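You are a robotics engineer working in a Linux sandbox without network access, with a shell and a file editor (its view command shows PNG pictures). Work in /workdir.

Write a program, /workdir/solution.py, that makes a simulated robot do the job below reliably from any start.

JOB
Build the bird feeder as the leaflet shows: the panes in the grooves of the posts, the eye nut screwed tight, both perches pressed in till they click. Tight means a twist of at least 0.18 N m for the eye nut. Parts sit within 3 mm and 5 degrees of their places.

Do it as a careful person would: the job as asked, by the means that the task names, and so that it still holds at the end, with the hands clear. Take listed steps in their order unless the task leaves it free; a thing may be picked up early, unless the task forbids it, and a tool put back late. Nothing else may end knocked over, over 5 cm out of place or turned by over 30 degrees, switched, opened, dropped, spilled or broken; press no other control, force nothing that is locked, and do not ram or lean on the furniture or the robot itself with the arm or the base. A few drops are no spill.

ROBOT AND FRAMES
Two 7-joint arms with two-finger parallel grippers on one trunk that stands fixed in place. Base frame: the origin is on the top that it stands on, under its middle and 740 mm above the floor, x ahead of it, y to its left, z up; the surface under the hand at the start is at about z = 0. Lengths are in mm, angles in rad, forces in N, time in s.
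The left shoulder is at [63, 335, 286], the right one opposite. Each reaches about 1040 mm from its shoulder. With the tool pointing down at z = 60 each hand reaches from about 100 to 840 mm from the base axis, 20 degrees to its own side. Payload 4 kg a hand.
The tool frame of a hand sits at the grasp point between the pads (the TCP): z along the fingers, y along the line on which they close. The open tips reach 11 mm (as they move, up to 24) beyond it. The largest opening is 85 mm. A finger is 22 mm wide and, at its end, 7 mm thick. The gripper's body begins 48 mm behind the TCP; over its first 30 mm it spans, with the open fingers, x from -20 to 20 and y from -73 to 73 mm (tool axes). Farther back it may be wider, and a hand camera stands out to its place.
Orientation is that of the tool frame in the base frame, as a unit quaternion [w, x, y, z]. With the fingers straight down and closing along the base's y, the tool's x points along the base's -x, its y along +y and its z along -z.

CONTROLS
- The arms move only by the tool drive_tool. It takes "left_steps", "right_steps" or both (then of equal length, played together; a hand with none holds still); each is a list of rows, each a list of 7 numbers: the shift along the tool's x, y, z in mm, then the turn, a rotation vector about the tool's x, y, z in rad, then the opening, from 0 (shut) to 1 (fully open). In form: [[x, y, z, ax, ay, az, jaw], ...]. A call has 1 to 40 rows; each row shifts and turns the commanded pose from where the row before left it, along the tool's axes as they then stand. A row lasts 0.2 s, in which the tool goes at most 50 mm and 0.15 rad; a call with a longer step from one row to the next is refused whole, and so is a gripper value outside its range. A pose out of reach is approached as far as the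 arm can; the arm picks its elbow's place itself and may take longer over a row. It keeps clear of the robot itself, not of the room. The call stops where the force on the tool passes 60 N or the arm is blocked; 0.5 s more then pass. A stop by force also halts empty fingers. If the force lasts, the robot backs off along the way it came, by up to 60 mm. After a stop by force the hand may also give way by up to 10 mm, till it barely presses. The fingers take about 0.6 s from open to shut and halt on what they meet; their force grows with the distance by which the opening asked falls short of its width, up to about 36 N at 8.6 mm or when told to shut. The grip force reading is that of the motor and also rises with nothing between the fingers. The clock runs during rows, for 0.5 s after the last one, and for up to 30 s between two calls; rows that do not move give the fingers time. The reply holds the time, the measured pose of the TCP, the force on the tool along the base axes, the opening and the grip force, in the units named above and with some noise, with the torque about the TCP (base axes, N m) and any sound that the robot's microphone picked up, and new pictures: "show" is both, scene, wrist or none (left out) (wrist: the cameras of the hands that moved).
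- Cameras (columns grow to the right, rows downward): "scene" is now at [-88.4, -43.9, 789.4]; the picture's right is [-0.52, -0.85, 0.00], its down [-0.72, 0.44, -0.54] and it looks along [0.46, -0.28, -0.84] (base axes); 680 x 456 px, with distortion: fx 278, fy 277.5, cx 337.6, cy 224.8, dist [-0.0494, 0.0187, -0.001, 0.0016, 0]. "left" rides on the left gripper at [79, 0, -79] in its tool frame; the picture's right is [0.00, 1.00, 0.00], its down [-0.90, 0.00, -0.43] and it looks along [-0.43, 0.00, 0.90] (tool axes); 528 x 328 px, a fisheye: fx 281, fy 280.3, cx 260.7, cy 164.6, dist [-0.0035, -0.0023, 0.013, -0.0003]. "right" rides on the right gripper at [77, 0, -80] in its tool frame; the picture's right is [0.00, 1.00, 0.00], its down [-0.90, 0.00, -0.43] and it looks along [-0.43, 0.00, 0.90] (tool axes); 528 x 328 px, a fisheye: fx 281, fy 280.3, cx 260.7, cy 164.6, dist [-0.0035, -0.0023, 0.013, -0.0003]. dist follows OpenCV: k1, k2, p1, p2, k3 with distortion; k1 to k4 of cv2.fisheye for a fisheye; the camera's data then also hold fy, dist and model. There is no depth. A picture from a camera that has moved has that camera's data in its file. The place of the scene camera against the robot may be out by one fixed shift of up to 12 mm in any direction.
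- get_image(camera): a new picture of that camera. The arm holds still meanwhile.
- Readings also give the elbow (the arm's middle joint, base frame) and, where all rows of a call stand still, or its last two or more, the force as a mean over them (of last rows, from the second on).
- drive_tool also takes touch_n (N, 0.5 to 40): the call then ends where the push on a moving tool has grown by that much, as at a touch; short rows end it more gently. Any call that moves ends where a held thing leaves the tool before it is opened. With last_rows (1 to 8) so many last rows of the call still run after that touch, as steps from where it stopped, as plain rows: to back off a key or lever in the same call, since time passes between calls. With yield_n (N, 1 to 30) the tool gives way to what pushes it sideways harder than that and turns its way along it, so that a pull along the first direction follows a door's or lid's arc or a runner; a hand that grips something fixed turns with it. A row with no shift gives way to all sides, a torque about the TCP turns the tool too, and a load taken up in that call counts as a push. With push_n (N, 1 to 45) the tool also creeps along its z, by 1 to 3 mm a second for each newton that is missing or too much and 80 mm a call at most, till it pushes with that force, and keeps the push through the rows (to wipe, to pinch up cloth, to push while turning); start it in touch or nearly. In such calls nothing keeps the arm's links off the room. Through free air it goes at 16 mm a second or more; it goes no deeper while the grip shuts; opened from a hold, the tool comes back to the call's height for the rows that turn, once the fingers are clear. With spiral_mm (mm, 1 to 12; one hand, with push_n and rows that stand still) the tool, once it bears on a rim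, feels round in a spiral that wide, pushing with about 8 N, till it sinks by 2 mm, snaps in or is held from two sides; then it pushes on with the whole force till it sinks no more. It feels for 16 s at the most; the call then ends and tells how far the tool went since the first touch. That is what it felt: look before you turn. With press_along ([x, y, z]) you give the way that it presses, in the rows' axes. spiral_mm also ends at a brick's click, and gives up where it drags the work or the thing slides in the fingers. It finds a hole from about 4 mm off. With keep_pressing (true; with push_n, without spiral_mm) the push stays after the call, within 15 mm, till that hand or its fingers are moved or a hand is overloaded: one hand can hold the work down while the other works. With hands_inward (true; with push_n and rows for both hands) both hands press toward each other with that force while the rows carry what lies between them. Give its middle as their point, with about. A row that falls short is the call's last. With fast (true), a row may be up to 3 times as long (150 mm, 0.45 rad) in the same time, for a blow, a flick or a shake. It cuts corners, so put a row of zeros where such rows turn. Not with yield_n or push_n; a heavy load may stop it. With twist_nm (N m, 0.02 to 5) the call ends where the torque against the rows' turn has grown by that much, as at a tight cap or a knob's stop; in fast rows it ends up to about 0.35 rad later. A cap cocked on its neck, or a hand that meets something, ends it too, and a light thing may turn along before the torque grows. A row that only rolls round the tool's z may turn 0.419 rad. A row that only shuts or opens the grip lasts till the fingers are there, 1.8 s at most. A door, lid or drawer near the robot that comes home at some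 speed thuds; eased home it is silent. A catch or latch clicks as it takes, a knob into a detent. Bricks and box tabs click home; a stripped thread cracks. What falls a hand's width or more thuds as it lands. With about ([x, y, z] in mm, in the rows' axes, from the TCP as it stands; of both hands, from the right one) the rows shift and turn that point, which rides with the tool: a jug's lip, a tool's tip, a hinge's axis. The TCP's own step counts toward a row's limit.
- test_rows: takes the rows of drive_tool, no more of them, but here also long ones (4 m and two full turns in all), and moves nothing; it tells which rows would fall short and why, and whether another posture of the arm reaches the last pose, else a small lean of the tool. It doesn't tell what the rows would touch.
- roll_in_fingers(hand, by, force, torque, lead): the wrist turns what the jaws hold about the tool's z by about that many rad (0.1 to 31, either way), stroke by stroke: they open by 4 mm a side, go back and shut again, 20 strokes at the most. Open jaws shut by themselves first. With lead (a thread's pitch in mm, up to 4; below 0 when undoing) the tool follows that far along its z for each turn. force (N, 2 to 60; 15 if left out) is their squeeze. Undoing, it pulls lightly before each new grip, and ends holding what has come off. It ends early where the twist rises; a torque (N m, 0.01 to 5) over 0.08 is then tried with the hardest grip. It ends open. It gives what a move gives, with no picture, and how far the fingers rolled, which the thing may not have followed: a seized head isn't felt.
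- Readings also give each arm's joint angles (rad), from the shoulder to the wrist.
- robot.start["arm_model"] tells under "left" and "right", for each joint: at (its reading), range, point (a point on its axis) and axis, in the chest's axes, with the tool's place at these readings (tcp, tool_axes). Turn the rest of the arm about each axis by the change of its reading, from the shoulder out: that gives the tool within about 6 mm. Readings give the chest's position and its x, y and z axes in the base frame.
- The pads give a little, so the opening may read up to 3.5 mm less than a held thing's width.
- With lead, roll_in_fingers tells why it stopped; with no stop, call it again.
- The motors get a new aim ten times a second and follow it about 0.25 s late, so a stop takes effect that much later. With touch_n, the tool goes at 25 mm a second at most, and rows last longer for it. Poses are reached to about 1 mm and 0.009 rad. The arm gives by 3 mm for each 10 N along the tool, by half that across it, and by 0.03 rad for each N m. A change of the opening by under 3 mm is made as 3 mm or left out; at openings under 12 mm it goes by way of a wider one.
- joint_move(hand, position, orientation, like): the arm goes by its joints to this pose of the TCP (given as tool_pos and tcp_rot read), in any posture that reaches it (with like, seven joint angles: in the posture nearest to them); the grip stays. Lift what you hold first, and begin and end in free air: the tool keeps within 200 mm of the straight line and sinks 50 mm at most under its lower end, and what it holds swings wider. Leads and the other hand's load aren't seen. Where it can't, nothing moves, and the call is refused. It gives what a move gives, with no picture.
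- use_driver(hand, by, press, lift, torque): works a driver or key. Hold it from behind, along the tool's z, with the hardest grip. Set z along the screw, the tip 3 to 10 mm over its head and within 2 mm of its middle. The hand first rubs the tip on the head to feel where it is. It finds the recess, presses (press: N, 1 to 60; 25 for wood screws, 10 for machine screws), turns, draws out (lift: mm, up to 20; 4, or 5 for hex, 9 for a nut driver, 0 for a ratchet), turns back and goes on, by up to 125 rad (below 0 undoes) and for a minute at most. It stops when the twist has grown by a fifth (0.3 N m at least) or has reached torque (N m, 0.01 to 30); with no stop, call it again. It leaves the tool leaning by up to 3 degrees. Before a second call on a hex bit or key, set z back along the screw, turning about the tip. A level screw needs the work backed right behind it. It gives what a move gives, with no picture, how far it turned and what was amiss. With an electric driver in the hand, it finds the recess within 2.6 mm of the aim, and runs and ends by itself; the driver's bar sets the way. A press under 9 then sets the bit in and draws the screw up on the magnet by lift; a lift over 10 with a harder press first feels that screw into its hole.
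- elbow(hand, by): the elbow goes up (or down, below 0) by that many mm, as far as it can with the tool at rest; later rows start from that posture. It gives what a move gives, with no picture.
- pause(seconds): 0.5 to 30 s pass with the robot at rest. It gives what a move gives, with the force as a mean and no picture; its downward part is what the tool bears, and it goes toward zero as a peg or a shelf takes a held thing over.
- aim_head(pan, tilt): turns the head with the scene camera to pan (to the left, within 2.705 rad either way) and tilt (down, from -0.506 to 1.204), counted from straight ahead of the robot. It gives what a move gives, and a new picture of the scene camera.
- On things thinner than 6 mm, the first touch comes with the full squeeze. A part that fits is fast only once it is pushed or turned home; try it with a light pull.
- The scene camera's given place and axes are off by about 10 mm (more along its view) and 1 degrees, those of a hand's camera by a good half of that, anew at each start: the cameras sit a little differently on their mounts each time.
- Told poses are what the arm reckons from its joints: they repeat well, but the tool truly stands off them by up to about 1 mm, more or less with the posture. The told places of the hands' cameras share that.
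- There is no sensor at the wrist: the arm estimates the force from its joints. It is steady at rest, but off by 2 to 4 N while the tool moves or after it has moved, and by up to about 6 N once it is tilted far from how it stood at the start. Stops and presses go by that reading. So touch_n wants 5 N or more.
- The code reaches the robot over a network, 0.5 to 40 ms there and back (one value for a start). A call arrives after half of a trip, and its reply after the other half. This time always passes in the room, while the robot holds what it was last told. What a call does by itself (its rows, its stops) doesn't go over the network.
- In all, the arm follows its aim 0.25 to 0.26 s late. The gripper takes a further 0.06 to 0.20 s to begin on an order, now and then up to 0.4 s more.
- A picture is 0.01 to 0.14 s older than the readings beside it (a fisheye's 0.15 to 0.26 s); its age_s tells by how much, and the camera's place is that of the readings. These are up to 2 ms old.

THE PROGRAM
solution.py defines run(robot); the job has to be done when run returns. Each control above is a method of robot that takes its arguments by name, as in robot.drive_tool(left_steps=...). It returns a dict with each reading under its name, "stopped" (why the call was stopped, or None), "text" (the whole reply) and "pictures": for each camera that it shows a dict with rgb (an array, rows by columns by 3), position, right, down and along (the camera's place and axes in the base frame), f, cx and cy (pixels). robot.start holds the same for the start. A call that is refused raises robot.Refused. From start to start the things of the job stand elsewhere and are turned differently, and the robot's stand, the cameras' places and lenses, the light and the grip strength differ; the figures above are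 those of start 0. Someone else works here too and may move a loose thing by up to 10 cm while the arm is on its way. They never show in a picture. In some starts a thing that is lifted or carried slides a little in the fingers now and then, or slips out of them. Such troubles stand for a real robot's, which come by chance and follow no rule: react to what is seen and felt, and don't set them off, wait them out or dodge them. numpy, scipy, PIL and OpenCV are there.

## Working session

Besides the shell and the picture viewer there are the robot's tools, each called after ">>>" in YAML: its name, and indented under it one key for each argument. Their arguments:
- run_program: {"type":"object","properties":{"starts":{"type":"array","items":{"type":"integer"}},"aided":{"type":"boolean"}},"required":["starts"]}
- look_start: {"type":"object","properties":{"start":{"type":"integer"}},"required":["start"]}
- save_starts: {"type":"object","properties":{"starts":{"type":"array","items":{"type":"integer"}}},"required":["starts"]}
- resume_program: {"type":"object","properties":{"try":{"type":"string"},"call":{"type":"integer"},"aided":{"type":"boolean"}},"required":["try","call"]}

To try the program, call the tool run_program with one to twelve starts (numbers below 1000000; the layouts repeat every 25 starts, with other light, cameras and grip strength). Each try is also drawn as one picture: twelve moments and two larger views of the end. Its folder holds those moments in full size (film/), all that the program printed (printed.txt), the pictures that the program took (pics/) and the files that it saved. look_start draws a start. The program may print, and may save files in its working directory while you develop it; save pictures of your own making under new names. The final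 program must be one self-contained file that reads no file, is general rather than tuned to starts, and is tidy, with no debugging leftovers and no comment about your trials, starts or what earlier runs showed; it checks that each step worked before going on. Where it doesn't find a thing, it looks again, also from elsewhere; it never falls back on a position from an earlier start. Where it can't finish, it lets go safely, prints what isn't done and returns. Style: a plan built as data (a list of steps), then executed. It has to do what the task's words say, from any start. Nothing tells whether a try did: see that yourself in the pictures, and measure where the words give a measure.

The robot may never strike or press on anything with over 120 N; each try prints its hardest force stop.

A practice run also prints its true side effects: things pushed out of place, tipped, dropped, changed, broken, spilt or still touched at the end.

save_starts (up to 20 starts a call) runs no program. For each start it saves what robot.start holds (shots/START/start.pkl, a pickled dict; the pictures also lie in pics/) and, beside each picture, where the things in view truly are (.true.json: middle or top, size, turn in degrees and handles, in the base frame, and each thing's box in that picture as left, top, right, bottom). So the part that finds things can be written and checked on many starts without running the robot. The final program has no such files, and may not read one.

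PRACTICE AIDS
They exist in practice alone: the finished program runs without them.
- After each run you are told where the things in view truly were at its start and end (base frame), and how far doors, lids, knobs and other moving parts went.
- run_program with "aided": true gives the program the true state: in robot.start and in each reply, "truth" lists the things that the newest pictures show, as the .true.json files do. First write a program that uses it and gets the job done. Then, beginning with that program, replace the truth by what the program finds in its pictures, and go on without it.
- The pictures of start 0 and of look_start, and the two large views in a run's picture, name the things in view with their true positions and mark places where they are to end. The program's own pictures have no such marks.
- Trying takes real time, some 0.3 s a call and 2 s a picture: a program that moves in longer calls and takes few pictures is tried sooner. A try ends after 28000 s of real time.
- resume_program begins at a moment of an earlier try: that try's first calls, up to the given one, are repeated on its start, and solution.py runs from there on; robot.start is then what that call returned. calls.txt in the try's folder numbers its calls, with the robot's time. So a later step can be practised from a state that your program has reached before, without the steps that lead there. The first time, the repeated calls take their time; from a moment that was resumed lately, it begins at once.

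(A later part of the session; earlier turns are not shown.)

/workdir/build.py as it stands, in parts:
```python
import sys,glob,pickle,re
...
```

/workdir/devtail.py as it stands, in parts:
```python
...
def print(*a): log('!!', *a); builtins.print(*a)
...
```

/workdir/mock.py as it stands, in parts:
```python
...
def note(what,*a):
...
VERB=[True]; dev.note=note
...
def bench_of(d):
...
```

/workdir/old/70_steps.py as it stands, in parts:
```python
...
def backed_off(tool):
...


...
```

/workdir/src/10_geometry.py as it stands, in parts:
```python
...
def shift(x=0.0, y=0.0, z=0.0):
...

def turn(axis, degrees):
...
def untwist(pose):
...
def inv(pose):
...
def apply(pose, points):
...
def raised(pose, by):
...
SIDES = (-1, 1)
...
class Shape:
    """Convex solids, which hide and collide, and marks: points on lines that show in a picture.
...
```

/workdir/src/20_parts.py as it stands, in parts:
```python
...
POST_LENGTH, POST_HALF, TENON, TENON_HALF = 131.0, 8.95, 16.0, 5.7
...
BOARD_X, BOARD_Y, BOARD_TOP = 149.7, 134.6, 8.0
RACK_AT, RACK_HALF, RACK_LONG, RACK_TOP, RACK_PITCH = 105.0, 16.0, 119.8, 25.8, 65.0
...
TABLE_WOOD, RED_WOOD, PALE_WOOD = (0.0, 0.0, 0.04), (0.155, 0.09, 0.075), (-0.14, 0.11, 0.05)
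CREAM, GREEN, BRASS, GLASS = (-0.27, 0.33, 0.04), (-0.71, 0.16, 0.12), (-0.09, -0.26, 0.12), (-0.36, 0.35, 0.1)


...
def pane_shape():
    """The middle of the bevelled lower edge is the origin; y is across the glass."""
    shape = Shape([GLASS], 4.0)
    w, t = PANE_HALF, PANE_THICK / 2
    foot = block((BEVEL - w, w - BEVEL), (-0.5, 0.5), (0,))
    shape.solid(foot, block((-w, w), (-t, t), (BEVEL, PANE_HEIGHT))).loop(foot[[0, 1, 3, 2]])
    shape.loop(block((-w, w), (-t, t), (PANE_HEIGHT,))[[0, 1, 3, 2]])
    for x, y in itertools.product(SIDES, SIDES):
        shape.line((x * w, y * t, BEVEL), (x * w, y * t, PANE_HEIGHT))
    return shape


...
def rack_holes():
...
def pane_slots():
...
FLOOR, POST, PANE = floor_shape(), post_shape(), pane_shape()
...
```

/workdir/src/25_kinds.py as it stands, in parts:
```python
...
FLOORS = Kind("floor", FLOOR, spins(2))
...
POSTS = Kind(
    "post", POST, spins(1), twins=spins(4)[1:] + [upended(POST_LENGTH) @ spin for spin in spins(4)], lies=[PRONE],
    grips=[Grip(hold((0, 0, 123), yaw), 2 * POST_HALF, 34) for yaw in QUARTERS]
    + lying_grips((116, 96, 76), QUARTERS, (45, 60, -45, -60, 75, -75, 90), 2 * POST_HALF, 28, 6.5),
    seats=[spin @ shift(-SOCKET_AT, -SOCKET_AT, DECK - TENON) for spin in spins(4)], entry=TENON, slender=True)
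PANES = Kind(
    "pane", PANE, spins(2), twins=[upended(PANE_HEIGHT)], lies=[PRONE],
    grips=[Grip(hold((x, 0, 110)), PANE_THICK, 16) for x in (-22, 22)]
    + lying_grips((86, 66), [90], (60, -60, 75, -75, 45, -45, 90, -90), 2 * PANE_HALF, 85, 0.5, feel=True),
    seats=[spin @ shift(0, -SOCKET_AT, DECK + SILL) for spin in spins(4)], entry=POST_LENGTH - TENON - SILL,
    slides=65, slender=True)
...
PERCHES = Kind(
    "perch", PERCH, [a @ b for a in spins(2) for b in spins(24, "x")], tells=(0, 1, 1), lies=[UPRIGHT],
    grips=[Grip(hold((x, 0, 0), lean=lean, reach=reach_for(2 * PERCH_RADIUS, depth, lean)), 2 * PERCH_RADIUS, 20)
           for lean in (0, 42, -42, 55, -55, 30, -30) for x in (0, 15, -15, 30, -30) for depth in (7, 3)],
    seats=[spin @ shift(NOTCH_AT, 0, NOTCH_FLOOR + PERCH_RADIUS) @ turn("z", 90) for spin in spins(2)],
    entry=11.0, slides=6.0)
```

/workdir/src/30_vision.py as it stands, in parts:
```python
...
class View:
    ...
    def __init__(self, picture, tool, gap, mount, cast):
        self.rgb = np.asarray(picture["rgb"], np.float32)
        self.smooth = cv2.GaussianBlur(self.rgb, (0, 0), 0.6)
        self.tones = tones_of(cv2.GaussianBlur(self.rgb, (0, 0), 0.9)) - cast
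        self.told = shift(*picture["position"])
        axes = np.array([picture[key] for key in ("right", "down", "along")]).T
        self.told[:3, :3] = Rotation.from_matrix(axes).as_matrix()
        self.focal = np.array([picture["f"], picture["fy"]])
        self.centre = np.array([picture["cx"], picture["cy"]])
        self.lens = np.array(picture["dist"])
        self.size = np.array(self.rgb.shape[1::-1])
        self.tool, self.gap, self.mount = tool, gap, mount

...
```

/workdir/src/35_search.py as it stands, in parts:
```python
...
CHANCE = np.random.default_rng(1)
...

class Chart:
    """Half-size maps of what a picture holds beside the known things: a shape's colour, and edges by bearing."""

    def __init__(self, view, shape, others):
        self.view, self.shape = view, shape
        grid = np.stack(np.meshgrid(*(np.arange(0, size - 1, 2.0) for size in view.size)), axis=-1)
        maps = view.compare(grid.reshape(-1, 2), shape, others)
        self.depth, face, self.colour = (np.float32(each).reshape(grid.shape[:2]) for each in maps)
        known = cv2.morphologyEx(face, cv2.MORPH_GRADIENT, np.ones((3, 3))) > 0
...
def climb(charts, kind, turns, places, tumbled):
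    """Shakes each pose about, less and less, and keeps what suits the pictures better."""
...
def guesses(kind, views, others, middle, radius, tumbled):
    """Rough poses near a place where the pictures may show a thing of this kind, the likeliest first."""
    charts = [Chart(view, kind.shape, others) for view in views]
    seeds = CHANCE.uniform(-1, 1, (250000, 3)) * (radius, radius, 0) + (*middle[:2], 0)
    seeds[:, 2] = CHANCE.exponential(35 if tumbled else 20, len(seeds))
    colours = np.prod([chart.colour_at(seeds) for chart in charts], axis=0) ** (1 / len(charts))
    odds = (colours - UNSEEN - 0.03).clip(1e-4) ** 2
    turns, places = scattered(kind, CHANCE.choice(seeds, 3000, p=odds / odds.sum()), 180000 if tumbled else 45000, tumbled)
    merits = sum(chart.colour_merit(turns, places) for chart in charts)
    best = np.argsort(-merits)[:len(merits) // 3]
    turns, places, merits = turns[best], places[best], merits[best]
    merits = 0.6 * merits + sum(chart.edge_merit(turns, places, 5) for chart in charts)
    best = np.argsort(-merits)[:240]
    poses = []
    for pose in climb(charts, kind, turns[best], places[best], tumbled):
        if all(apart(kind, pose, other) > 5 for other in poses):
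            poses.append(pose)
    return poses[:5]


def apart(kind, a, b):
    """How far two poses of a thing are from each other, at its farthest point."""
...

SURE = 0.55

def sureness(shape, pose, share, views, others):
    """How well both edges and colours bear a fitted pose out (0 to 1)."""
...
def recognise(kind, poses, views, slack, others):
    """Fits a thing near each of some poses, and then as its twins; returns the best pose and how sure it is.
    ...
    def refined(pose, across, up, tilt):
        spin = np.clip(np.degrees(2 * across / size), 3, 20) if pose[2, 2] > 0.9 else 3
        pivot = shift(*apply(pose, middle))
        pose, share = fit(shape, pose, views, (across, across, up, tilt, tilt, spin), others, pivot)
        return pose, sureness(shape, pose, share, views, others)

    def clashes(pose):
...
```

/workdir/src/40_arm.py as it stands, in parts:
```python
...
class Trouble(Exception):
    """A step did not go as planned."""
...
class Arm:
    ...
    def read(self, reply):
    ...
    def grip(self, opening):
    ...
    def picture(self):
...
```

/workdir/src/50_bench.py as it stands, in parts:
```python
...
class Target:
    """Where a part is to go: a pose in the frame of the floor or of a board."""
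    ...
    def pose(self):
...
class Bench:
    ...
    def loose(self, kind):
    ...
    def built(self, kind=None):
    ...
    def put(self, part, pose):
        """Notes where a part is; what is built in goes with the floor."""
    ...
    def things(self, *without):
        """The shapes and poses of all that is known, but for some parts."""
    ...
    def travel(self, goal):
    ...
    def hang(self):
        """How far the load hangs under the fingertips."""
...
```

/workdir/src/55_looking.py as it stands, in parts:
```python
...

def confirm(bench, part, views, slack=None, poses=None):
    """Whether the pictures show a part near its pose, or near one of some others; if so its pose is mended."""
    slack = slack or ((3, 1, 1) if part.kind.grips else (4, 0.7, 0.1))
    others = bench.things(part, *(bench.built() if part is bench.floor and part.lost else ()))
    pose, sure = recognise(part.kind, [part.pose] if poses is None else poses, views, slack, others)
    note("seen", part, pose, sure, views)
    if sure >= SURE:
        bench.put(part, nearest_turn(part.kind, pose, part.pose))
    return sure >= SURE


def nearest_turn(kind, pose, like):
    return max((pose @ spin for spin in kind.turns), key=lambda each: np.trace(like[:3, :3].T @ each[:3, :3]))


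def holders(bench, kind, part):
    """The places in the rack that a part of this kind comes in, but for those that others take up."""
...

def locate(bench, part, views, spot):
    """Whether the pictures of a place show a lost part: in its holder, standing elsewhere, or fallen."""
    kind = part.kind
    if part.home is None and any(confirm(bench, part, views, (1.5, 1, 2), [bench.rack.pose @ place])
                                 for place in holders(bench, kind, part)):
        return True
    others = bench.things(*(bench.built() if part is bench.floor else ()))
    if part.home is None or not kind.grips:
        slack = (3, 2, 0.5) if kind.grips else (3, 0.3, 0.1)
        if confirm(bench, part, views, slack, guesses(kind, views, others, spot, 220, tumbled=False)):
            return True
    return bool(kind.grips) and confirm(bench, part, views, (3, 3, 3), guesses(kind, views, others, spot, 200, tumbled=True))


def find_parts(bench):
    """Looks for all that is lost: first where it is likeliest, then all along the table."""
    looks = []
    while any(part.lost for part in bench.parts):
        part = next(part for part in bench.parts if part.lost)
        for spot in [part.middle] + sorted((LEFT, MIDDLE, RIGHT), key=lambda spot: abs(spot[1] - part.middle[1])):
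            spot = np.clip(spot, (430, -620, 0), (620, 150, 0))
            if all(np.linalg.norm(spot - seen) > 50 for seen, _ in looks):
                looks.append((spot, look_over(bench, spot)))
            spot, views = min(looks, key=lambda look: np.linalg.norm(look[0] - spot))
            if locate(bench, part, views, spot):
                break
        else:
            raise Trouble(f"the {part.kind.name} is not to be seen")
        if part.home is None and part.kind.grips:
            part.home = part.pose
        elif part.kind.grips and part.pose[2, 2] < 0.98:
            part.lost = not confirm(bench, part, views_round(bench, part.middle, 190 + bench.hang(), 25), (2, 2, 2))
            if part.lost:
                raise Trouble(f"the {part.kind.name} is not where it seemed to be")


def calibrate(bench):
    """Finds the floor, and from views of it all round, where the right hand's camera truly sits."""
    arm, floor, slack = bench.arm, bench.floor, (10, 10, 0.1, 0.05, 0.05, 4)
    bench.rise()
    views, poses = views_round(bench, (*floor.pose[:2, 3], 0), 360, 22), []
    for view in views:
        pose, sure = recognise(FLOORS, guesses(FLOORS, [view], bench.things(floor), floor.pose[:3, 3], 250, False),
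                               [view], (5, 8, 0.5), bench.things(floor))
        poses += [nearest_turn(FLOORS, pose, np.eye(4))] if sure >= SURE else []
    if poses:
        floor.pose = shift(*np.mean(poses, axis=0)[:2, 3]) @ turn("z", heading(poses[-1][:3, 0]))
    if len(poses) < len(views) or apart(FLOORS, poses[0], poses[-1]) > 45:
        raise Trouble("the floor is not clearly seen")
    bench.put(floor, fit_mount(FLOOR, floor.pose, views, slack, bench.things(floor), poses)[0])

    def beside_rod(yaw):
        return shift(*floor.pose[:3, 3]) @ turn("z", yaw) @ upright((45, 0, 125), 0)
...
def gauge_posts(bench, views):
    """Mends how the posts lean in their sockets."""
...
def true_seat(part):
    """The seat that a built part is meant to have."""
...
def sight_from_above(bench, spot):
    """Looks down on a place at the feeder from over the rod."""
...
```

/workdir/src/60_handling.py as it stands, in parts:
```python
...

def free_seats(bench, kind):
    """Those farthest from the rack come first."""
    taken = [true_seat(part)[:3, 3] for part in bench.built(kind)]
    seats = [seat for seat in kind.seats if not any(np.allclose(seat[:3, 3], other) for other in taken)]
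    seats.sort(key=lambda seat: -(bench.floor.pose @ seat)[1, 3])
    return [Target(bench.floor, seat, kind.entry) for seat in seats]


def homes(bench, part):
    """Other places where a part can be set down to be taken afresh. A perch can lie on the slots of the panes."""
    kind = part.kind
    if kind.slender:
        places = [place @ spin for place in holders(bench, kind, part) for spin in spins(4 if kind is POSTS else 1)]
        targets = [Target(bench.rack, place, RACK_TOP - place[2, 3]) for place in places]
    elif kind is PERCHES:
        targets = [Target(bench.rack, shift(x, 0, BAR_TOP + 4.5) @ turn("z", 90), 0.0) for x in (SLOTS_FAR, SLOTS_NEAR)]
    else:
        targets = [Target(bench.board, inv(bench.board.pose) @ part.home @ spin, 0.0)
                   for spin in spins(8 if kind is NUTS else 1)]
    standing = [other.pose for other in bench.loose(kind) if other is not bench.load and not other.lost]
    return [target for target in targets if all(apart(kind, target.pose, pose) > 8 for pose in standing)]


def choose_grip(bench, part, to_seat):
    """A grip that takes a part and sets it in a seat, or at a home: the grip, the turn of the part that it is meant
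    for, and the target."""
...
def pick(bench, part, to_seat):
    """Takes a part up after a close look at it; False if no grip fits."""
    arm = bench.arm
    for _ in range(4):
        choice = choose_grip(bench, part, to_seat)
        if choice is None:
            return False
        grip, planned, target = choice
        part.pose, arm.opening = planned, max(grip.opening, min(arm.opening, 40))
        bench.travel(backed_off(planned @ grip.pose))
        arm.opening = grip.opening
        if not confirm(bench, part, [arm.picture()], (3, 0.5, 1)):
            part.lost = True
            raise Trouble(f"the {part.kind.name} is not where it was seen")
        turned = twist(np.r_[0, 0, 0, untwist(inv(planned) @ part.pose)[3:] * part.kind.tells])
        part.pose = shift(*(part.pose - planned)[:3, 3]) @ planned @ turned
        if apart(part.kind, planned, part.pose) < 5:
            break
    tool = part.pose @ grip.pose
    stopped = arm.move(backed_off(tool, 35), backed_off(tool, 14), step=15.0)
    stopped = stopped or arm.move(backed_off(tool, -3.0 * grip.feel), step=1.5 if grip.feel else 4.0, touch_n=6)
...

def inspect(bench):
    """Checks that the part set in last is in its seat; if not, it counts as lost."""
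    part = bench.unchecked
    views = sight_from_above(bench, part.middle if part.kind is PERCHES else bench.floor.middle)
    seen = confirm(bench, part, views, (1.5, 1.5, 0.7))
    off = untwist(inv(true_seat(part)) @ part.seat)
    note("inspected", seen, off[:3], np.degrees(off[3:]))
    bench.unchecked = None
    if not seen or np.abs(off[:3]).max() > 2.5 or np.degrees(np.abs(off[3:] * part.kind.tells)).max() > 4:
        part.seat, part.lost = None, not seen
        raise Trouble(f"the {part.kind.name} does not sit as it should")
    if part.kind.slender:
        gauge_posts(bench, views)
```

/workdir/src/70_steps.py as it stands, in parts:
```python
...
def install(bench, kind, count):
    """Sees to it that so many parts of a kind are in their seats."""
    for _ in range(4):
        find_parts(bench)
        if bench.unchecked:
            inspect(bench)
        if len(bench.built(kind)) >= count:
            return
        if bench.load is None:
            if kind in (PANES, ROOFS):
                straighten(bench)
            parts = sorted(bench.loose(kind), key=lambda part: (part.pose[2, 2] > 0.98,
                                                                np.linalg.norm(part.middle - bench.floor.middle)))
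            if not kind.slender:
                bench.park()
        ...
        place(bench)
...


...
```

View /workdir/v/a.png

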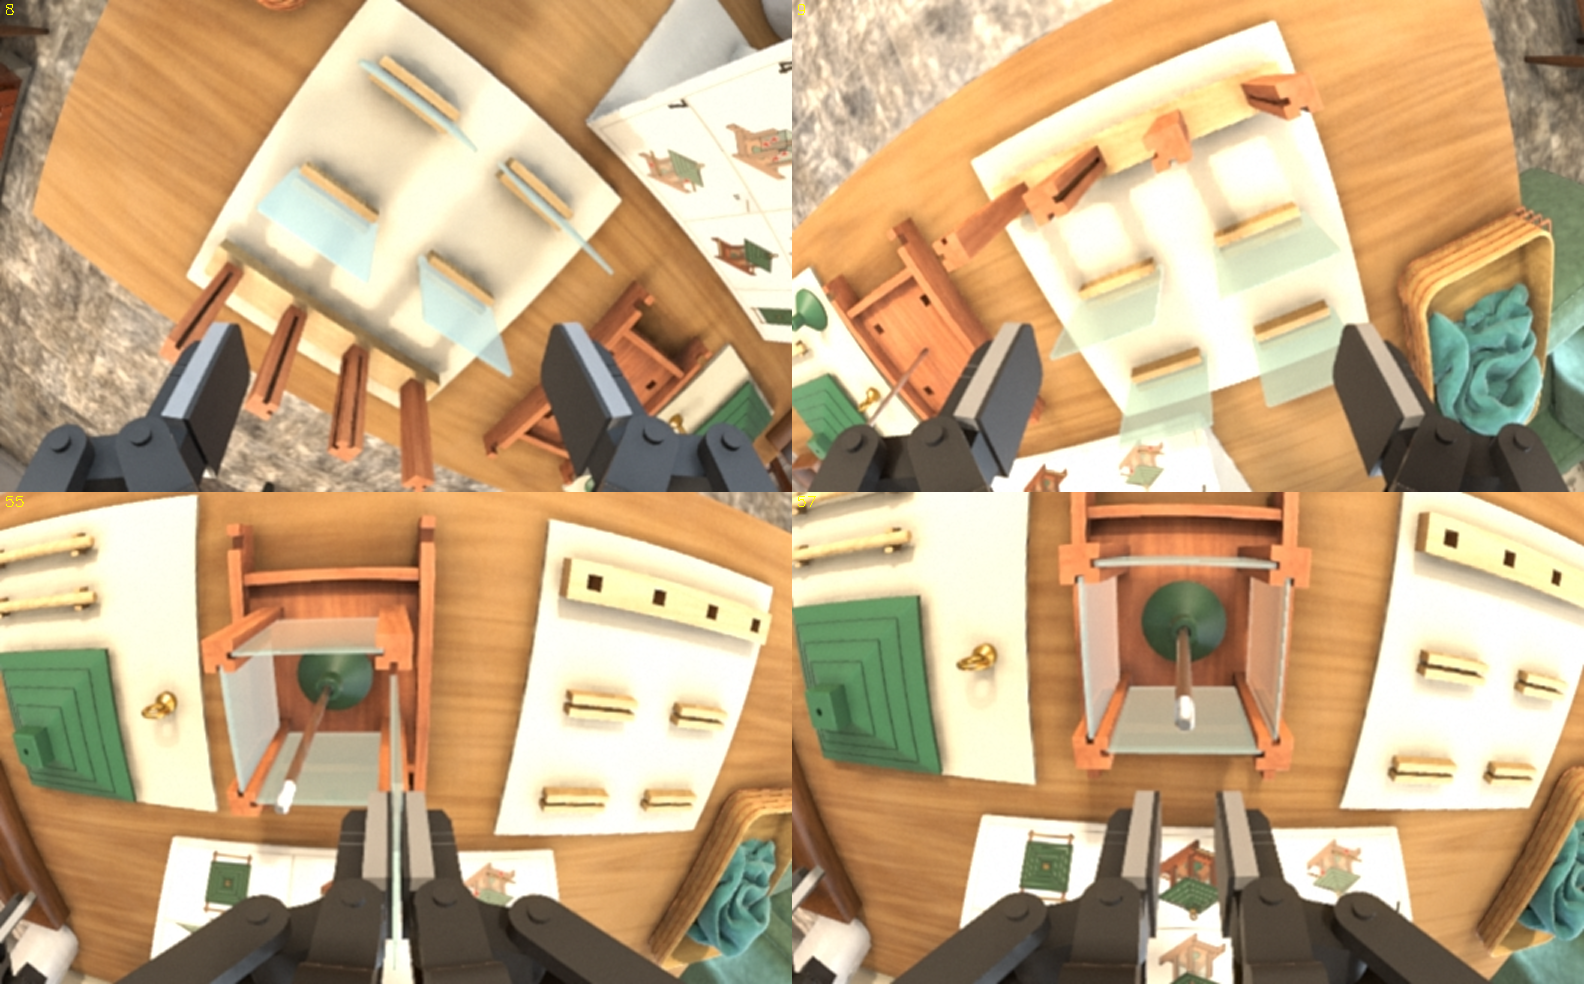

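```bash
cd /workdir; python3 - <<'E'
def sub(p,a,b,n=1):
    s=open(p).read(); assert a in s,(p,a); open(p,'w').write(s.replace(a,b))
sub('src/20_parts.py','''CREAM, GREEN, BRASS, GLASS = (-0.27, 0.33, 0.04), (-0.71, 0.16, 0.12), (-0.09, -0.26, 0.12), (-0.36, 0.35, 0.1)
''','''CREAM, GREEN, BRASS = (-0.27, 0.33, 0.04), (-0.71, 0.16, 0.12), (-0.09, -0.26, 0.12)
GLASS, GLASS_OVER_WOOD = (-0.38, 0.37, 0.1), (-0.09, 0.26, 0.06)
''')
sub('src/20_parts.py','Shape([GLASS], 4.0)','Shape([GLASS, GLASS_OVER_WOOD], 4.0)')
sub('src/35_search.py','''    seeds[:, 2] = CHANCE.exponential(35 if tumbled else 20, len(seeds))
''','''    seeds[:, 2] = CHANCE.exponential(35 if tumbled else 20, len(seeds))
    seeds = seeds[on_table(seeds)]
''')
sub('src/35_search.py','''class Chart:''','''def on_table(points):
    return np.all((points > (300, -780, -1)) & (points < (712, 380, 260)), axis=-1)


class Chart:''')
sub('src/35_search.py','''        return pose, sureness(shape, pose, share, views, others)
''','''        return pose, sureness(shape, pose, share, views, others) * on_table(apply(pose, middle))
''')
s=open('src/55_looking.py').read()
a=s.index("def locate("); b=s.index("def find_parts(")
s=s[:a]+'''def free_seats(bench, kind):
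    """Those farthest from the rack come first."""
    taken = [true_seat(part)[:3, 3] for part in bench.built(kind)]
    seats = [seat for seat in kind.seats if not any(np.allclose(seat[:3, 3], other) for other in taken)]
    seats.sort(key=lambda seat: -(bench.floor.pose @ seat)[1, 3])
    return [Target(bench.floor, seat, kind.entry) for seat in seats]


def locate(bench, part, views, spot):
    """Whether the pictures of a place show a lost part: in a holder or a seat, standing elsewhere, or fallen."""
    kind, new = part.kind, part.home is None
    likely = [bench.rack.pose @ place @ turn("x", lean) for place in holders(bench, kind, part)
              for lean in ((-3, 3) if kind is PANES else (0,))]
    likely += [] if new else [part.pose] + [target.pose for target in free_seats(bench, kind)]
    if confirm(bench, part, views, (1.5, 1, 1), likely):
        return True
    others = bench.things(*(bench.built() if part is bench.floor else ()))
    if new:
        slack = (3, 2, 0.5) if kind.grips else (3, 0.3, 0.1)
        if confirm(bench, part, views, slack, guesses(kind, views, others, spot, 220, tumbled=False)):
            return True
    return bool(kind.grips) and confirm(bench, part, views, (3, 3, 3), guesses(kind, views, others, spot, 200, tumbled=True))


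'''+s[b:]
open('src/55_looking.py','w').write(s)
s=open('src/60_handling.py').read()
a=s.index("def free_seats("); b=s.index("def homes(")
s=s[:a]+s[b:]
s=s.replace('''        bench.travel(backed_off(planned @ grip.pose))
        arm.opening = grip.opening
        if not confirm(bench, part, [arm.picture()], (3, 0.5, 1)):
''','''        above, views = backed_off(planned @ grip.pose), []
        if part.kind is PANES and planned[2, 2] > 0.9:
            bench.travel(min((raised(above, 10) @ turn("z", 35 * side) for side in SIDES), key=arm.strain))
            views.append(arm.picture())
        bench.travel(above)
        arm.opening = grip.opening
        if not confirm(bench, part, views or [arm.picture()], (3, 0.5, 1)):
''')
a=s.index("def inspect(")
s=s[:a]+'''def is_seated(bench, part):
    """Whether a part is as near to a seat as it has to be."""
    offs = [untwist(inv(nearest_turn(part.kind, bench.floor.pose @ seat, part.pose)) @ part.pose) for seat in part.kind.seats]
    return any(np.abs(off[:3]).max() < 2.5 and np.degrees(np.abs(off[3:] * part.kind.tells)).max() < 4 for off in offs)


def inspect(bench):
    """Checks that the part set in last is in its seat; if not, it counts as lost."""
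    part = bench.unchecked
    views = sight_from_above(bench, part.middle if part.kind is PERCHES else bench.floor.middle)
    seen = confirm(bench, part, views, (1.5, 1.5, 0.7))
    note("inspected", seen, untwist(inv(true_seat(part)) @ part.seat) * (1, 1, 1, 57, 57, 57))
    bench.unchecked = None
    if not seen or not is_seated(bench, part):
        part.seat, part.lost = None, True
        raise Trouble(f"the {part.kind.name} does not seem to sit as it should")
    if part.kind.slender:
        gauge_posts(bench, views)
'''
open('src/60_handling.py','w').write(s)
sub('src/70_steps.py','''        if len(bench.built(kind)) >= count:
''','''        for part in bench.loose(kind):
            if part is not bench.load and is_seated(bench, part):
                part.seat = inv(bench.floor.pose) @ part.pose
        if len(bench.built(kind)) >= count:
''')
E
cat > t8.py <<'E'
from mock import *
VERB[0]=False
for run,ns in (('014_start4',(8,9,10)),('014_start5',(8,9,10)),('014_start4',(43,44,45)),('014_start5',(65,66,67)),('014_start5',(71,72,73)),('014_start4',(61,62,63)),('014_start5',(59,60,61)),('014_start4',(59,60)),('014_start5',(57,58))):
    V=[lv(run,n) for n in ns]; b=bench_of(lv(run,max(ns[-1],11)).d); out=[]
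    pl=[b.rack.pose@shift(x,y,BOARD_TOP)@turn('z',90) for x,y in pane_slots()]+[b.floor.pose@s for s in PANES.seats]
    for k,P in enumerate(pl):
        oth=[(s,p) for s,p in b.things() if not(s is PANE and np.linalg.norm(p[:2,3]-P[:2,3])<15)]
        Q,su=recognise(PANES,[P@turn('x',l) for l in ((-3,3) if k<4 else (0,))],V,(1.5,1,1),oth); out.append('%.2f'%su)
    for P in [b.rack.pose@shift(x,y,RACK_TOP-TENON) for x,y in rack_holes()]:
        oth=[(s,p) for s,p in b.things() if not(s is POST and np.linalg.norm(p[:2,3]-P[:2,3])<15)]
        out.append('%.2f'%recognise(POSTS,[P],V,(1.5,1,1),oth)[1])
    print(run,ns,'slots',*out[:4],'seats',*out[4:8],'holes',*out[8:])
E
python3 t8.py
```

```text
014_start4 (8, 9, 10) slots 0.91 0.82 0.87 0.88 seats 0.00 0.09 0.00 0.01 holes 0.94 0.99 0.94 0.89
014_start5 (8, 9, 10) slots 0.71 0.62 0.68 0.73 seats 0.00 0.14 0.43 0.00 holes 0.90 0.96 0.92 0.81
014_start4 (43, 44, 45) slots 0.85 0.88 0.81 0.12 seats 0.16 0.00 0.81 0.29 holes 0.02 0.01 0.01 0.01
014_start5 (65, 66, 67) slots 0.40 0.39 0.41 0.36 seats 0.83 0.64 0.96 0.87 holes 0.02 0.01 0.02 0.02
014_start5 (71, 72, 73) slots 0.28 0.40 0.31 0.42 seats 0.82 0.68 1.00 0.83 holes 0.02 0.02 0.01 0.04
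014_start4 (61, 62, 63) slots 0.20 0.51 0.28 0.24 seats 0.93 0.80 0.87 0.81 holes 0.04 0.02 0.01 0.01
014_start5 (59, 60, 61) slots 0.37 0.47 0.33 0.31 seats 0.93 0.87 0.86 0.92 holes 0.02 0.01 0.01 0.01
014_start4 (59, 60) slots 0.31 0.39 0.30 0.41 seats 0.74 0.82 0.89 0.57 holes 0.03 0.03 0.03 0.06
014_start5 (57, 58) slots 0.31 0.32 0.36 0.36 seats 0.73 0.80 0.90 0.80 holes 0.10 0.07 0.03 0.02
```

```bash
cd /workdir; cat > ed.py <<'E'
def sub(p,a,b):
    p='/workdir/src/'+p if '/' not in p else p
    s=open(p).read(); assert s.count(a)==1,(p,s.count(a),a); open(p,'w').write(s.replace(a,b))
def cut(p,a,b,new):
    p='/workdir/src/'+p; s=open(p).read(); i=s.index(a); j=s.index(b,i) if b else len(s); open(p,'w').write(s[:i]+new+s[j:])
E
python3 - <<'E'
from ed import *
sub('30_vision.py','''        self.told = shift(*picture["position"])
''','''        self.tones[self.smooth[..., 1] > 246] = CREAM[:2]       # only the boards are pale enough to burn out
        self.told = shift(*picture["position"])
''')
cut('55_looking.py','def confirm(','def nearest_turn(','''def confirm(bench, part, views, *trials):
    """Whether the pictures show a part; if so its pose is mended. Each trial gives a slack and poses to start from."""
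    others = bench.things(part, *(bench.built() if part is bench.floor and part.lost else ()))
    best = (None, 0.0)
    for slack, poses in trials or [((3, 1, 1) if part.kind.grips else (4, 0.7, 0.1), [part.pose])]:
        if best[1] < QUITE_SURE:
            best = max(best, recognise(part.kind, list(poses), views, slack, others), key=lambda found: found[1])
    pose, sure = best
    note("seen", part, pose, sure, views)
    if sure >= SURE:
        bench.put(part, nearest_turn(part.kind, pose, part.pose))
    return sure >= SURE


''')
cut('55_looking.py','    if confirm(bench, part, views, (1.5, 1, 1), likely):','def find_parts(','''    others = bench.things(*(bench.built() if part is bench.floor else ()))
    standing = ((3, 2, 0.5) if kind.grips else (3, 0.3, 0.1), guesses(kind, views, others, spot, 220, tumbled=False))
    fallen = ((3, 3, 3), guesses(kind, views, others, spot, 200, tumbled=True))
    return confirm(bench, part, views, ((1.5, 1, 1), likely), *[standing] * new, *[fallen] * bool(kind.grips))


''')
sub('35_search.py','SURE = 0.55','SURE, QUITE_SURE = 0.55, 0.7')
sub('35_search.py','''    poses = []
    for pose in climb(charts, kind, turns[best], places[best], tumbled):
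        if all(apart(kind, pose, other) > 5 for other in poses):
            poses.append(pose)
    return poses[:5]
''','''    poses = []
    for pose in climb(charts, kind, turns[best], places[best], tumbled):
        if len(poses) < 5 and all(apart(kind, pose, other) > 5 for other in poses):
            poses.append(pose)
            yield pose
''')
sub('55_looking.py','''190 + bench.hang(), 25), (2, 2, 2))''','''190 + bench.hang(), 25),
                                    ((2, 2, 2), [part.pose]))''')
sub('55_looking.py','''        pose, sure = recognise(FLOORS, guesses(FLOORS, [view], bench.things(floor), floor.pose[:3, 3], 250, False),
                               [view], (5, 8, 0.5), bench.things(floor))
''','''        rough = guesses(FLOORS, [view], bench.things(floor), floor.pose[:3, 3], 250, tumbled=False)
        pose, sure = recognise(FLOORS, rough, [view], (5, 8, 0.5), bench.things(floor))
''')
sub('55_looking.py','recognise(part.kind, list(poses), views','recognise(part.kind, poses, views')
sub('60_handling.py','views or [arm.picture()], (3, 0.5, 1))','views or [arm.picture()], ((3, 0.5, 1), [part.pose]))')
sub('60_handling.py','confirm(bench, part, views, (1.5, 1.5, 0.7))','confirm(bench, part, views, ((1.5, 1.5, 0.7), [part.pose]))')
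E
python3 t8.py; python3 build.py
```

```text
014_start4 (8, 9, 10) slots 0.91 0.82 0.87 0.88 seats 0.00 0.09 0.00 0.01 holes 0.94 0.99 0.94 0.89
014_start5 (8, 9, 10) slots 0.71 0.62 0.68 0.73 seats 0.00 0.14 0.43 0.00 holes 0.90 0.96 0.92 0.81
014_start4 (43, 44, 45) slots 0.85 0.88 0.81 0.12 seats 0.16 0.00 0.81 0.29 holes 0.02 0.01 0.01 0.01
014_start5 (65, 66, 67) slots 0.13 0.22 0.26 0.26 seats 0.83 0.64 0.96 0.87 holes 0.02 0.01 0.02 0.02
014_start5 (71, 72, 73) slots 0.16 0.22 0.14 0.22 seats 0.82 0.68 1.00 0.83 holes 0.02 0.02 0.01 0.04
014_start4 (61, 62, 63) slots 0.20 0.51 0.28 0.24 seats 0.93 0.80 0.87 0.81 holes 0.04 0.02 0.01 0.01
014_start5 (59, 60, 61) slots 0.25 0.37 0.14 0.10 seats 0.93 0.87 0.86 0.92 holes 0.02 0.01 0.01 0.01
014_start4 (59, 60) slots 0.31 0.32 0.27 0.41 seats 0.74 0.82 0.89 0.57 holes 0.03 0.03 0.03 0.06
014_start5 (57, 58) slots 0.27 0.20 0.36 0.19 seats 0.73 0.80 0.90 0.80 holes 0.10 0.07 0.03 0.02
```

>>> run_program:
  starts: [6,8]
  aided: true

```text
start 6: the program ran to its end; ended at 784 s after 344 calls; force stops 0; side effects: bf roof is still touched; picture: runs/015_start6/film.png
truly, at the start (base frame, mm): bird feeder floor middle [517.0, -220.0, 101.0], turned 97.0 degrees; seed cone middle [637.0, -17.0, 28.0], turned 88.0 degrees; grooved post middle [619.0, -569.0, 76.0], turned 88.0 degrees; feeder pane middle [422.0, -401.0, 58.0], turned 88.0 degrees; grooved post middle [621.0, -504.0, 76.0], turned 88.0 degrees; feeder pane middle [418.0, -525.0, 58.0], turned 88.0 degrees; grooved post middle [624.0, -439.0, 76.0], turned 178.0 degrees; feeder pane middle [522.0, -405.0, 58.0], turned 88.0 degrees; grooved post middle [627.0, -374.0, 76.0], turned -2.0 degrees; feeder pane middle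 [517.0, -529.0, 58.0], turned 88.0 degrees; feeder roof middle [477.0, 119.0, 42.0], turned 88.0 degrees; eye nut middle [502.0, -22.0, 27.0], turned 88.0 degrees; round perch middle [607.0, 119.0, 21.0], turned 88.0 degrees; round perch middle [657.0, 118.0, 21.0], turned 88.0 degrees; cream parts board middle [518.0, -467.0, 13.0], turned 88.0 degrees; leaflet middle [249.0, -236.0, 133.0], turned 90.0 degrees
truly, at the end (base frame, mm): bird feeder floor middle [517.0, -222.0, 101.0], turned 97.0 degrees; seed cone middle [516.0, -221.0, 38.0], turned 31.0 degrees; grooved post middle [476.0, -274.0, 68.0], turned 7.0 degrees; feeder pane middle [562.0, -217.0, 80.0], turned -83.0 degrees; grooved post middle [568.0, -262.0, 68.0], turned 98.0 degrees; feeder pane middle [521.0, -268.0, 80.0], turned -173.0 degrees; grooved post middle [556.0, -171.0, 68.0], turned -174.0 degrees; feeder pane middle [510.0, -176.0, 80.0], turned -174.0 degrees; grooved post middle [465.0, -182.0, 68.0], turned -83.0 degrees; feeder pane middle [471.0, -227.0, 80.0], turned 96.0 degrees; feeder roof middle [446.0, -515.0, 259.0], turned -52.0 degrees; eye nut middle [502.0, -22.0, 27.0], turned 88.0 degrees; round perch middle [607.0, 119.0, 21.0], turned 88.0 degrees; round perch middle [657.0, 118.0, 21.0], turned 88.0 degrees; cream parts board middle [513.0, -464.0, 13.0], turned 90.0 degrees; scrap tray middle [280.0, 315.0, 23.0], turned 90.0 degrees
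set post 3 in its socket: the post does not seem to sit as it should
slide pane 2 into its grooves: the pane is not where it was seen
slide pane 2 into its grooves: the pane is not where it seemed to be
set the roof on: the floor is not where it was
set the roof on: the board with the rack is not to be seen
set the roof on: the hand cannot get where it would see enough
set the roof on: the board with the rack is not to be seen
set the roof on: the board with the rack is not to be seen
set the roof on: the board with the rack is not to be seen
GAVE UP at 12 set the roof on

start 8: the program ran to its end; ended at 810 s after 357 calls; force stops 0; side effects: none; picture: runs/015_start8/film.png
truly, at the start (base frame, mm): bird feeder floor middle [511.0, -252.0, 101.0], turned 86.0 degrees; seed cone middle [632.0, -42.0, 28.0], turned 84.0 degrees; grooved post middle [618.0, -589.0, 76.0], turned 90.0 degrees; feeder pane middle [416.0, -429.0, 58.0], turned 90.0 degrees; grooved post middle [618.0, -524.0, 76.0], turned 90.0 degrees; feeder pane middle [416.0, -553.0, 58.0], turned 90.0 degrees; grooved post middle [618.0, -459.0, 76.0], turned 180.0 degrees; feeder pane middle [516.0, -429.0, 58.0], turned 90.0 degrees; grooved post middle [618.0, -394.0, 76.0], turned 0.0 degrees; feeder pane middle [516.0, -553.0, 58.0], turned 90.0 degrees; feeder roof middle [482.0, 104.0, 42.0], turned 84.0 degrees; eye nut middle [497.0, -38.0, 27.0], turned 84.0 degrees; round perch middle [612.0, 96.0, 21.0], turned 84.0 degrees; round perch middle [662.0, 90.0, 21.0], turned 84.0 degrees; cream parts board middle [537.0, 58.0, 11.0], turned 84.0 degrees; teal t-shirt middle [264.0, -746.0, 44.0], its own corners (two of the hem, then the upper outer ends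) [[257.0, -748.0, 33.0], [251.0, -743.0, 7.0], [325.0, -756.0, 6.0], [181.0, -777.0, 6.0]], the middle of its top edge [262.0, -804.0, 7.0], 15% lying open
truly, at the end (base frame, mm): bird feeder floor middle [511.0, -254.0, 101.0], turned 86.0 degrees; seed cone middle [511.0, -254.0, 38.0], turned 37.0 degrees; grooved post middle [553.0, -303.0, 68.0], turned 86.0 degrees; feeder pane middle [465.0, -251.0, 80.0], turned 86.0 degrees; grooved post middle [462.0, -296.0, 68.0], turned -4.0 degrees; feeder pane middle [507.0, -300.0, 80.0], turned 176.0 degrees; grooved post middle [560.0, -211.0, 68.0], turned 176.0 degrees; feeder pane middle [514.0, -208.0, 80.0], turned 176.0 degrees; grooved post middle [469.0, -204.0, 68.0], turned -94.0 degrees; feeder pane middle [556.0, -258.0, 80.0], turned -94.0 degrees; feeder roof middle [511.0, -254.0, 161.0], turned 85.0 degrees; eye nut middle [511.0, -254.0, 215.0], turned 55.0 degrees; round perch middle [403.0, -243.0, 27.0], turned -94.0 degrees; round perch middle [663.0, 90.0, 21.0], turned 84.0 degrees; leaflet middle [250.0, -211.0, 133.0], turned 89.0 degrees; cream parts board middle [538.0, 58.0, 11.0], turned 84.0 degrees
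screw the eye nut tight: the part slipped out of the fingers
lay perch 1 in its notches: the perch does not seem to sit as it should
lay perch 1 in its notches: the perch is not where it was seen
lay perch 1 in its notches: the perch is not where it was seen
lay perch 1 in its notches: the perch is not where it was seen
lay perch 1 in its notches: the perch is not where it was seen
lay perch 1 in its notches: the perch is not where it was seen
GAVE UP at 14 lay perch 1 in its notches
```

```bash
cd /workdir; sed -n '/^STEP 12/,$p' runs/015_start8/log.txt | cut -c1-420 | grep -v "seen floor" | head -70
```

```text
STEP 12 set the roof on after call 205 t 398.1 cpu 29
   grip 5.58 [481.82 104.14  79.76] [179.9  -0.1  -6. ] [ 509.84 -252.5   198.98] [-180.     0.    -4.2] 0.0
   seen roof v[61] 0.95 moved [-0.21  0.15  0.72] [0.1 0.1 0. ] -> [482.09 103.9    8.48] [  0.1   0.1 174.1]
   gripped 34.0 [-0.    0.36 -0.12]
   held roof v[62] 0.97 moved [ 0.32  0.06 -0.01] [ 0.  -0.2  0.2] -> [ 509.6  -252.84  215.59] [ -0.2  -0.5 176.2] 30.6 30.6
   entered False 66.07 [ 1.3 -2.5 -0.5]
   lowered 0.27 [-0.2 -2.1  1.1]
   seen roof v[63] 0.90 moved [-0.05  0.03  0.04] [0.  0.1 0. ] -> [ 510.38 -252.78  127.14] [  0.1   0.  175.6]
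   inspected True [-0.05  0.03  0.04  0.04  0.05  0.01]
STEP 13 screw the eye nut tight after call 222 t 435.4 cpu 29
   grip 6.0 [497.03 -38.56  48.18] [-179.9    0.1   85.4] [ 510.35 -252.71  235.1 ] [180.    0.   -4.4] 0.0
   seen eye nut v[64] 0.83 moved [ 0.07 -0.22  0.1 ] [-0.  -0.3 -1.3] -> [496.76 -38.66   8.29] [ -0.1  -0.3 -95.9]
   gripped 5.4 [ 0.55  0.09 -0.32]
      [228 t446] stopped in row 5 (right hand): the held thing left the tool; the commanded pose is now the measured one
!! screw the eye nut tight: the part slipped out of the fingers
   seen plain board v[65, 66, 67] 1.00 moved [ 0.09 -0.32 -0.13] [-0. -0.  0.] -> [537.39  57.63  -0.07] [-0.  -0.1 -6. ]
   seen eye nut v[65, 66, 67] 0.89 moved [ -0.37  -0.39 -29.76] [-0.1  0.6 -0.7] -> [496.63 -38.17   8.54] [ -0.4   0.2 -96.5]
   grip 5.99 [496.86 -38.33  48.54] [-179.6   -0.2   83.5] [ 510.35 -252.71  235.1 ] [180.    0.   -4.4] 0.0
   seen eye nut v[68] 0.84 moved [0.03 0.01 0.09] [-0.2 -0.2 -0.4] -> [496.63 -38.2    8.63] [ -0.6   0.  -97. ]
   gripped 5.4 [-0.34  0.13  0.33]
   held eye nut v[69] 1.00 moved [-0.3  -0.09 -0.37] [-0.  -0.2 -0. ] -> [ 510.45 -253.01  216.33] [ -0.1  -0.4 -34.9] 4.2 4.5
   sight True
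   touch stopped in row 10 (right hand): the force on the tool changed by as much as was asked; the commanded pose now lies on the row's line, as far along as the tool got [-0.23  0.25  4.89] [ 0.1 -2.5  2.1]
   pressed [-0.23  0.25  4.89] [-1.1 -3.1  7.4]
   truth [{'name': 'eye nut', 'centre': [510.0, -252.0, 220.0], 'size': [28.0, 20.0, 39.0], 'yaw': 145.0, 'tilt': 0, 'foot_top_z': [200.0, 239.0]}]
   stroke 0 None [-0.83  0.55  4.19] 90.16 [-3.3 -0.3  9.4] [0.21 0.18 0.05] [0.05 0.09 0.05] 5.4
   truth [{'name': 'bird feeder floor', 'centre': [510.0, -252.0, 101.0], 'size': [150.0, 244.0, 201.0], 'yaw': 86.0, 'tilt': 0, 'foot_top_z': [0.0, 201.0]}, {'name': 'eye nut', 'centre': [510.0, -252.0, 219.0], 'size': [28.0, 20.0, 39.0], 'yaw': -90.0, 'tilt': 0, 'foot_top_z': [200.0, 239.0]}]
   stroke 1 None [0.37 0.95 2.19] 90.0 [-5.3 -0.7  9.4] [ 0.08 -0.1   0.01] [ 0.16 -0.13  0.  ] 5.4
   stroke 2 None [0.97 1.65 1.79] 90.49 [-1.9  3.7  8.2] [ 0.04 -0.14  0.04] [ 0.   -0.34  0.06] 5.4
   stroke 3 None [ 0.67 -0.05  1.59] 90.16 [1.4 3.8 7.3] [ 0.18 -0.09 -0.07] [ 0.15 -0.26  0.04] 5.4
   truth [{'name': 'bird feeder floor', 'centre': [511.0, -254.0, 101.0], 'size': [150.0, 244.0, 201.0], 'yaw': 85.0, 'tilt': 0, 'foot_top_z': [0.0, 201.0]}, {'name': 'eye nut', 'centre': [511.0, -254.0, 218.0], 'size': [28.0, 20.0, 39.0], 'yaw': 90.0, 'tilt': 0, 'foot_top_z': [198.0, 237.0]}]
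   stroke 4 None [-0.93  0.15  0.59] 89.92 [-0.3  1.8  6.9] [ 0.13 -0.1  -0.07] [ 0.19 -0.22  0.01] 5.4
   stroke 5 None [-0.43 -0.65  0.19] 90.16 [-2.6  3.3  9.5] [ 0.21 -0.09 -0.11] [ 0.21 -0.14 -0.02] 5.4
   stroke 6 None [-0.13 -0.65 -0.21] 90.16 [-3.1  0.8  7.8] [-0.17 -0.12 -0.04] [ 0.3  -0.19  0.05] 5.4
   truth [{'name': 'bird feeder floor', 'centre': [510.0, -254.0, 101.0], 'size': [150.0, 244.0, 201.0], 'yaw': 86.0, 'tilt': 0, 'foot_top_z': [0.0, 201.0]}, {'name': 'eye nut', 'centre': [510.0, -254.0, 216.0], 'size': [28.0, 20.0, 39.0], 'yaw': -90.0, 'tilt': 0, 'foot_top_z': [197.0, 236.0]}]
   stroke 7 None [-0.03 -0.55 -0.81] 90.16 [-1.  -0.9  7.1] [ 0.22 -0.03 -0.05] [0.2  0.01 0.08] 5.4
   stroke 8 None [ 0.17 -0.85 -1.51] 90.16 [-2.9 -1.1  9.3] [ 0.21 -0.08  0.04] [ 0.36 -0.08 -0.02] 5.4
   stroke 9 None [-0.03 -1.65 -1.81] 89.84 [-2.2 -3.   7.7] [ 0.11 -0.04 -0.05] [0.17 0.03 0.14] 5.4
   truth [{'name': 'bird feeder floor', 'centre': [511.0, -254.0, 101.0], 'size': [150.0, 244.0, 201.0], 'yaw': 86.0, 'tilt': 0, 'foot_top_z': [0.0, 201.0]}, {'name': 'eye nut', 'centre': [511.0, -254.0, 215.0], 'size': [28.0, 20.0, 39.0], 'yaw': 90.0, 'tilt': 0, 'foot_top_z': [195.0, 234.0]}]
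      [292 t620] stopped in row 4 (right hand): the torque grew by the amount asked; the commanded pose is now the measured one
   stroke 10 stopped in row 4 (right hand): the torque grew by the amount asked; the commanded pose is now the measured one [ 1.77  1.35 -1.91] 235.28 [-0.7 -1.3  0.9] [-0.05 -0.4  -0.16] [-0.17 -0.14  0.03] 5.4
   rest [-0.8 -1.2  0.8] [-0.15 -0.13  0.03] t: 620.7 | left_tool_pos: [331.1, 419.8, 330.1] | left_tcp_rot: [-0.001, 1.0, -0.001, 0.001] | left_wrist_force: [-0.4, 0.1, -1.5] | left_mean force: [-0.49, 0.14, -1.54] | left_moment: [0.04, -0.03, 0.11] | left_finger_gap: 85.3 | left_grip_force: 0.1 | left_joint angles: [-0.604, -0.047, -0.264, 1.829, -0.012, 1.356, 0.346] | left_elbow: [39.0, 321.9, 706.2] | right_tool
   open [ 0.25 -0.05 -0.05]
   truth [{'name': 'bird feeder floor', 'centre': [511.0, -254.0, 101.0], 'size': [150.0, 244.0, 201.0], 'yaw': 86.0, 'tilt': 0, 'foot_top_z': [0.0, 201.0]}, {'name': 'eye nut', 'centre': [511.0, -254.0, 215.0], 'size': [28.0, 20.0, 39.0], 'yaw': 55.0, 'tilt': 0, 'foot_top_z': [195.0, 234.0]}]
STEP 14 lay perch 1 in its notches after call 296 t 623.9 cpu 34
   grip 3.22 [608.37  51.86  39.76] [180.   54.8 -96. ] [ 405.61 -200.67   47.62] [-179.9   55.    85.6] 6.0
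   seen perch v[76] 0.89 moved [3.01 0.43 0.92] [ 0.  -0.1 -0. ] -> [612.82  98.51  20.33] [-0.   0.1 84. ]
   gripped 9.9 [-1.04 -1.29 -2.13]
   held perch v[77] 0.78 moved [-0.25 -0.15 -0.71] [-0.  -0.3  0.1] -> [ 401.59 -243.37   51.86] [ -0.1  -0.1 -94.2] 1.2 1.3
   entered False 5.53 [-2.2 -0.9  2. ]
   lowered 5.53 [-2.2 -0.9  2. ]
   seen perch v[78] 0.99 moved [-2.54 -0.2  -1.56] [-0.   0.5  0.3] -> [ 403.25 -243.01   26.36] [ -0.1   0.3 -94.2]
   inspected True [-2.55 -0.22 -1.57 -0.    0.46  0.28]
!! lay perch 1 in its notches: the perch does not seem to sit as it should
   seen perch v[79, 80, 81] 0.96 moved [-0.2  -0.11  0.48] [ 0.   0.1 -0.2] -> [ 403.14 -242.8    26.84] [ -0.1   0.4 -94.3]
   grip 0.68 [ 406.04 -204.84   43.35] [-179.9   54.6   85.8] [ 406.06 -207.91   42.98] [-179.9   55.1   85.8] 6.0
   seen perch v[82] 0.10 moved [ 2.17 -0.    0.55] [-0.  -0.6  0.1] -> [ 402.97 -244.96   27.38] [ -0.1  -0.2 -94.3]
!! lay perch 1 in its notches: the perch is not where it was seen
   seen perch v[83, 84, 85] 0.98 moved [0.48 0.07 0.07] [ 0.  -0.2  0.1] -> [ 403.17 -243.28   26.9 ] [ -0.    0.3 -94.3]
   grip 0.83 [ 406.02 -205.28   43.32] [-179.9   54.7   85.8] [ 406.2  -208.12   42.85] [-179.9   55.2   85.8] 6.0
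   seen perch v[86] 0.12 moved [ 0.53 -0.08  0.48] [-0.  -0.4 -0. ] -> [ 403.05 -243.8    27.38] [ -0.   -0.1 -94.3]
!! lay perch 1 in its notches: the perch is not where it was seen
   seen perch v[87, 88, 89] 0.97 moved [-0.44 -0.12  0.86] [ 0.   0.2 -0.2] -> [ 403.08 -242.84   27.76] [ -0.    0.4 -94.4]
   grip 0.87 [ 406.03 -204.89   44.3 ] [-179.9   54.6   85.6] [ 406.2  -208.15   43.06] [-179.9   55.1   85.9] 6.0
   seen perch v[90] 0.12 moved [1.21 0.17 0.12] [ 0.  -1.   0.2] -> [ 403.15 -244.06   27.87] [ -0.   -0.6 -94.2]
!! lay perch 1 in its notches: the perch is not where it was seen
   seen perch v[91, 92, 93] 0.98 moved [ 0.18  0.12 -0.5 ] [-0.  -0.1  0.2] -> [ 403.18 -243.03   27.26] [ -0.    0.4 -94.3]
   grip 0.71 [ 406.02 -205.06   43.76] [-179.9   54.6   85.8] [ 406.08 -208.13   43.14] [-179.9   55.1   85.8] 6.0
   seen perch v[94] 0.08 moved [ 1.54 -0.04  0.3 ] [-0.  -0.6  0.1] -> [ 403.03 -244.56   27.55] [ -0.   -0.2 -94.1]
!! lay perch 1 in its notches: the perch is not where it was seen
```

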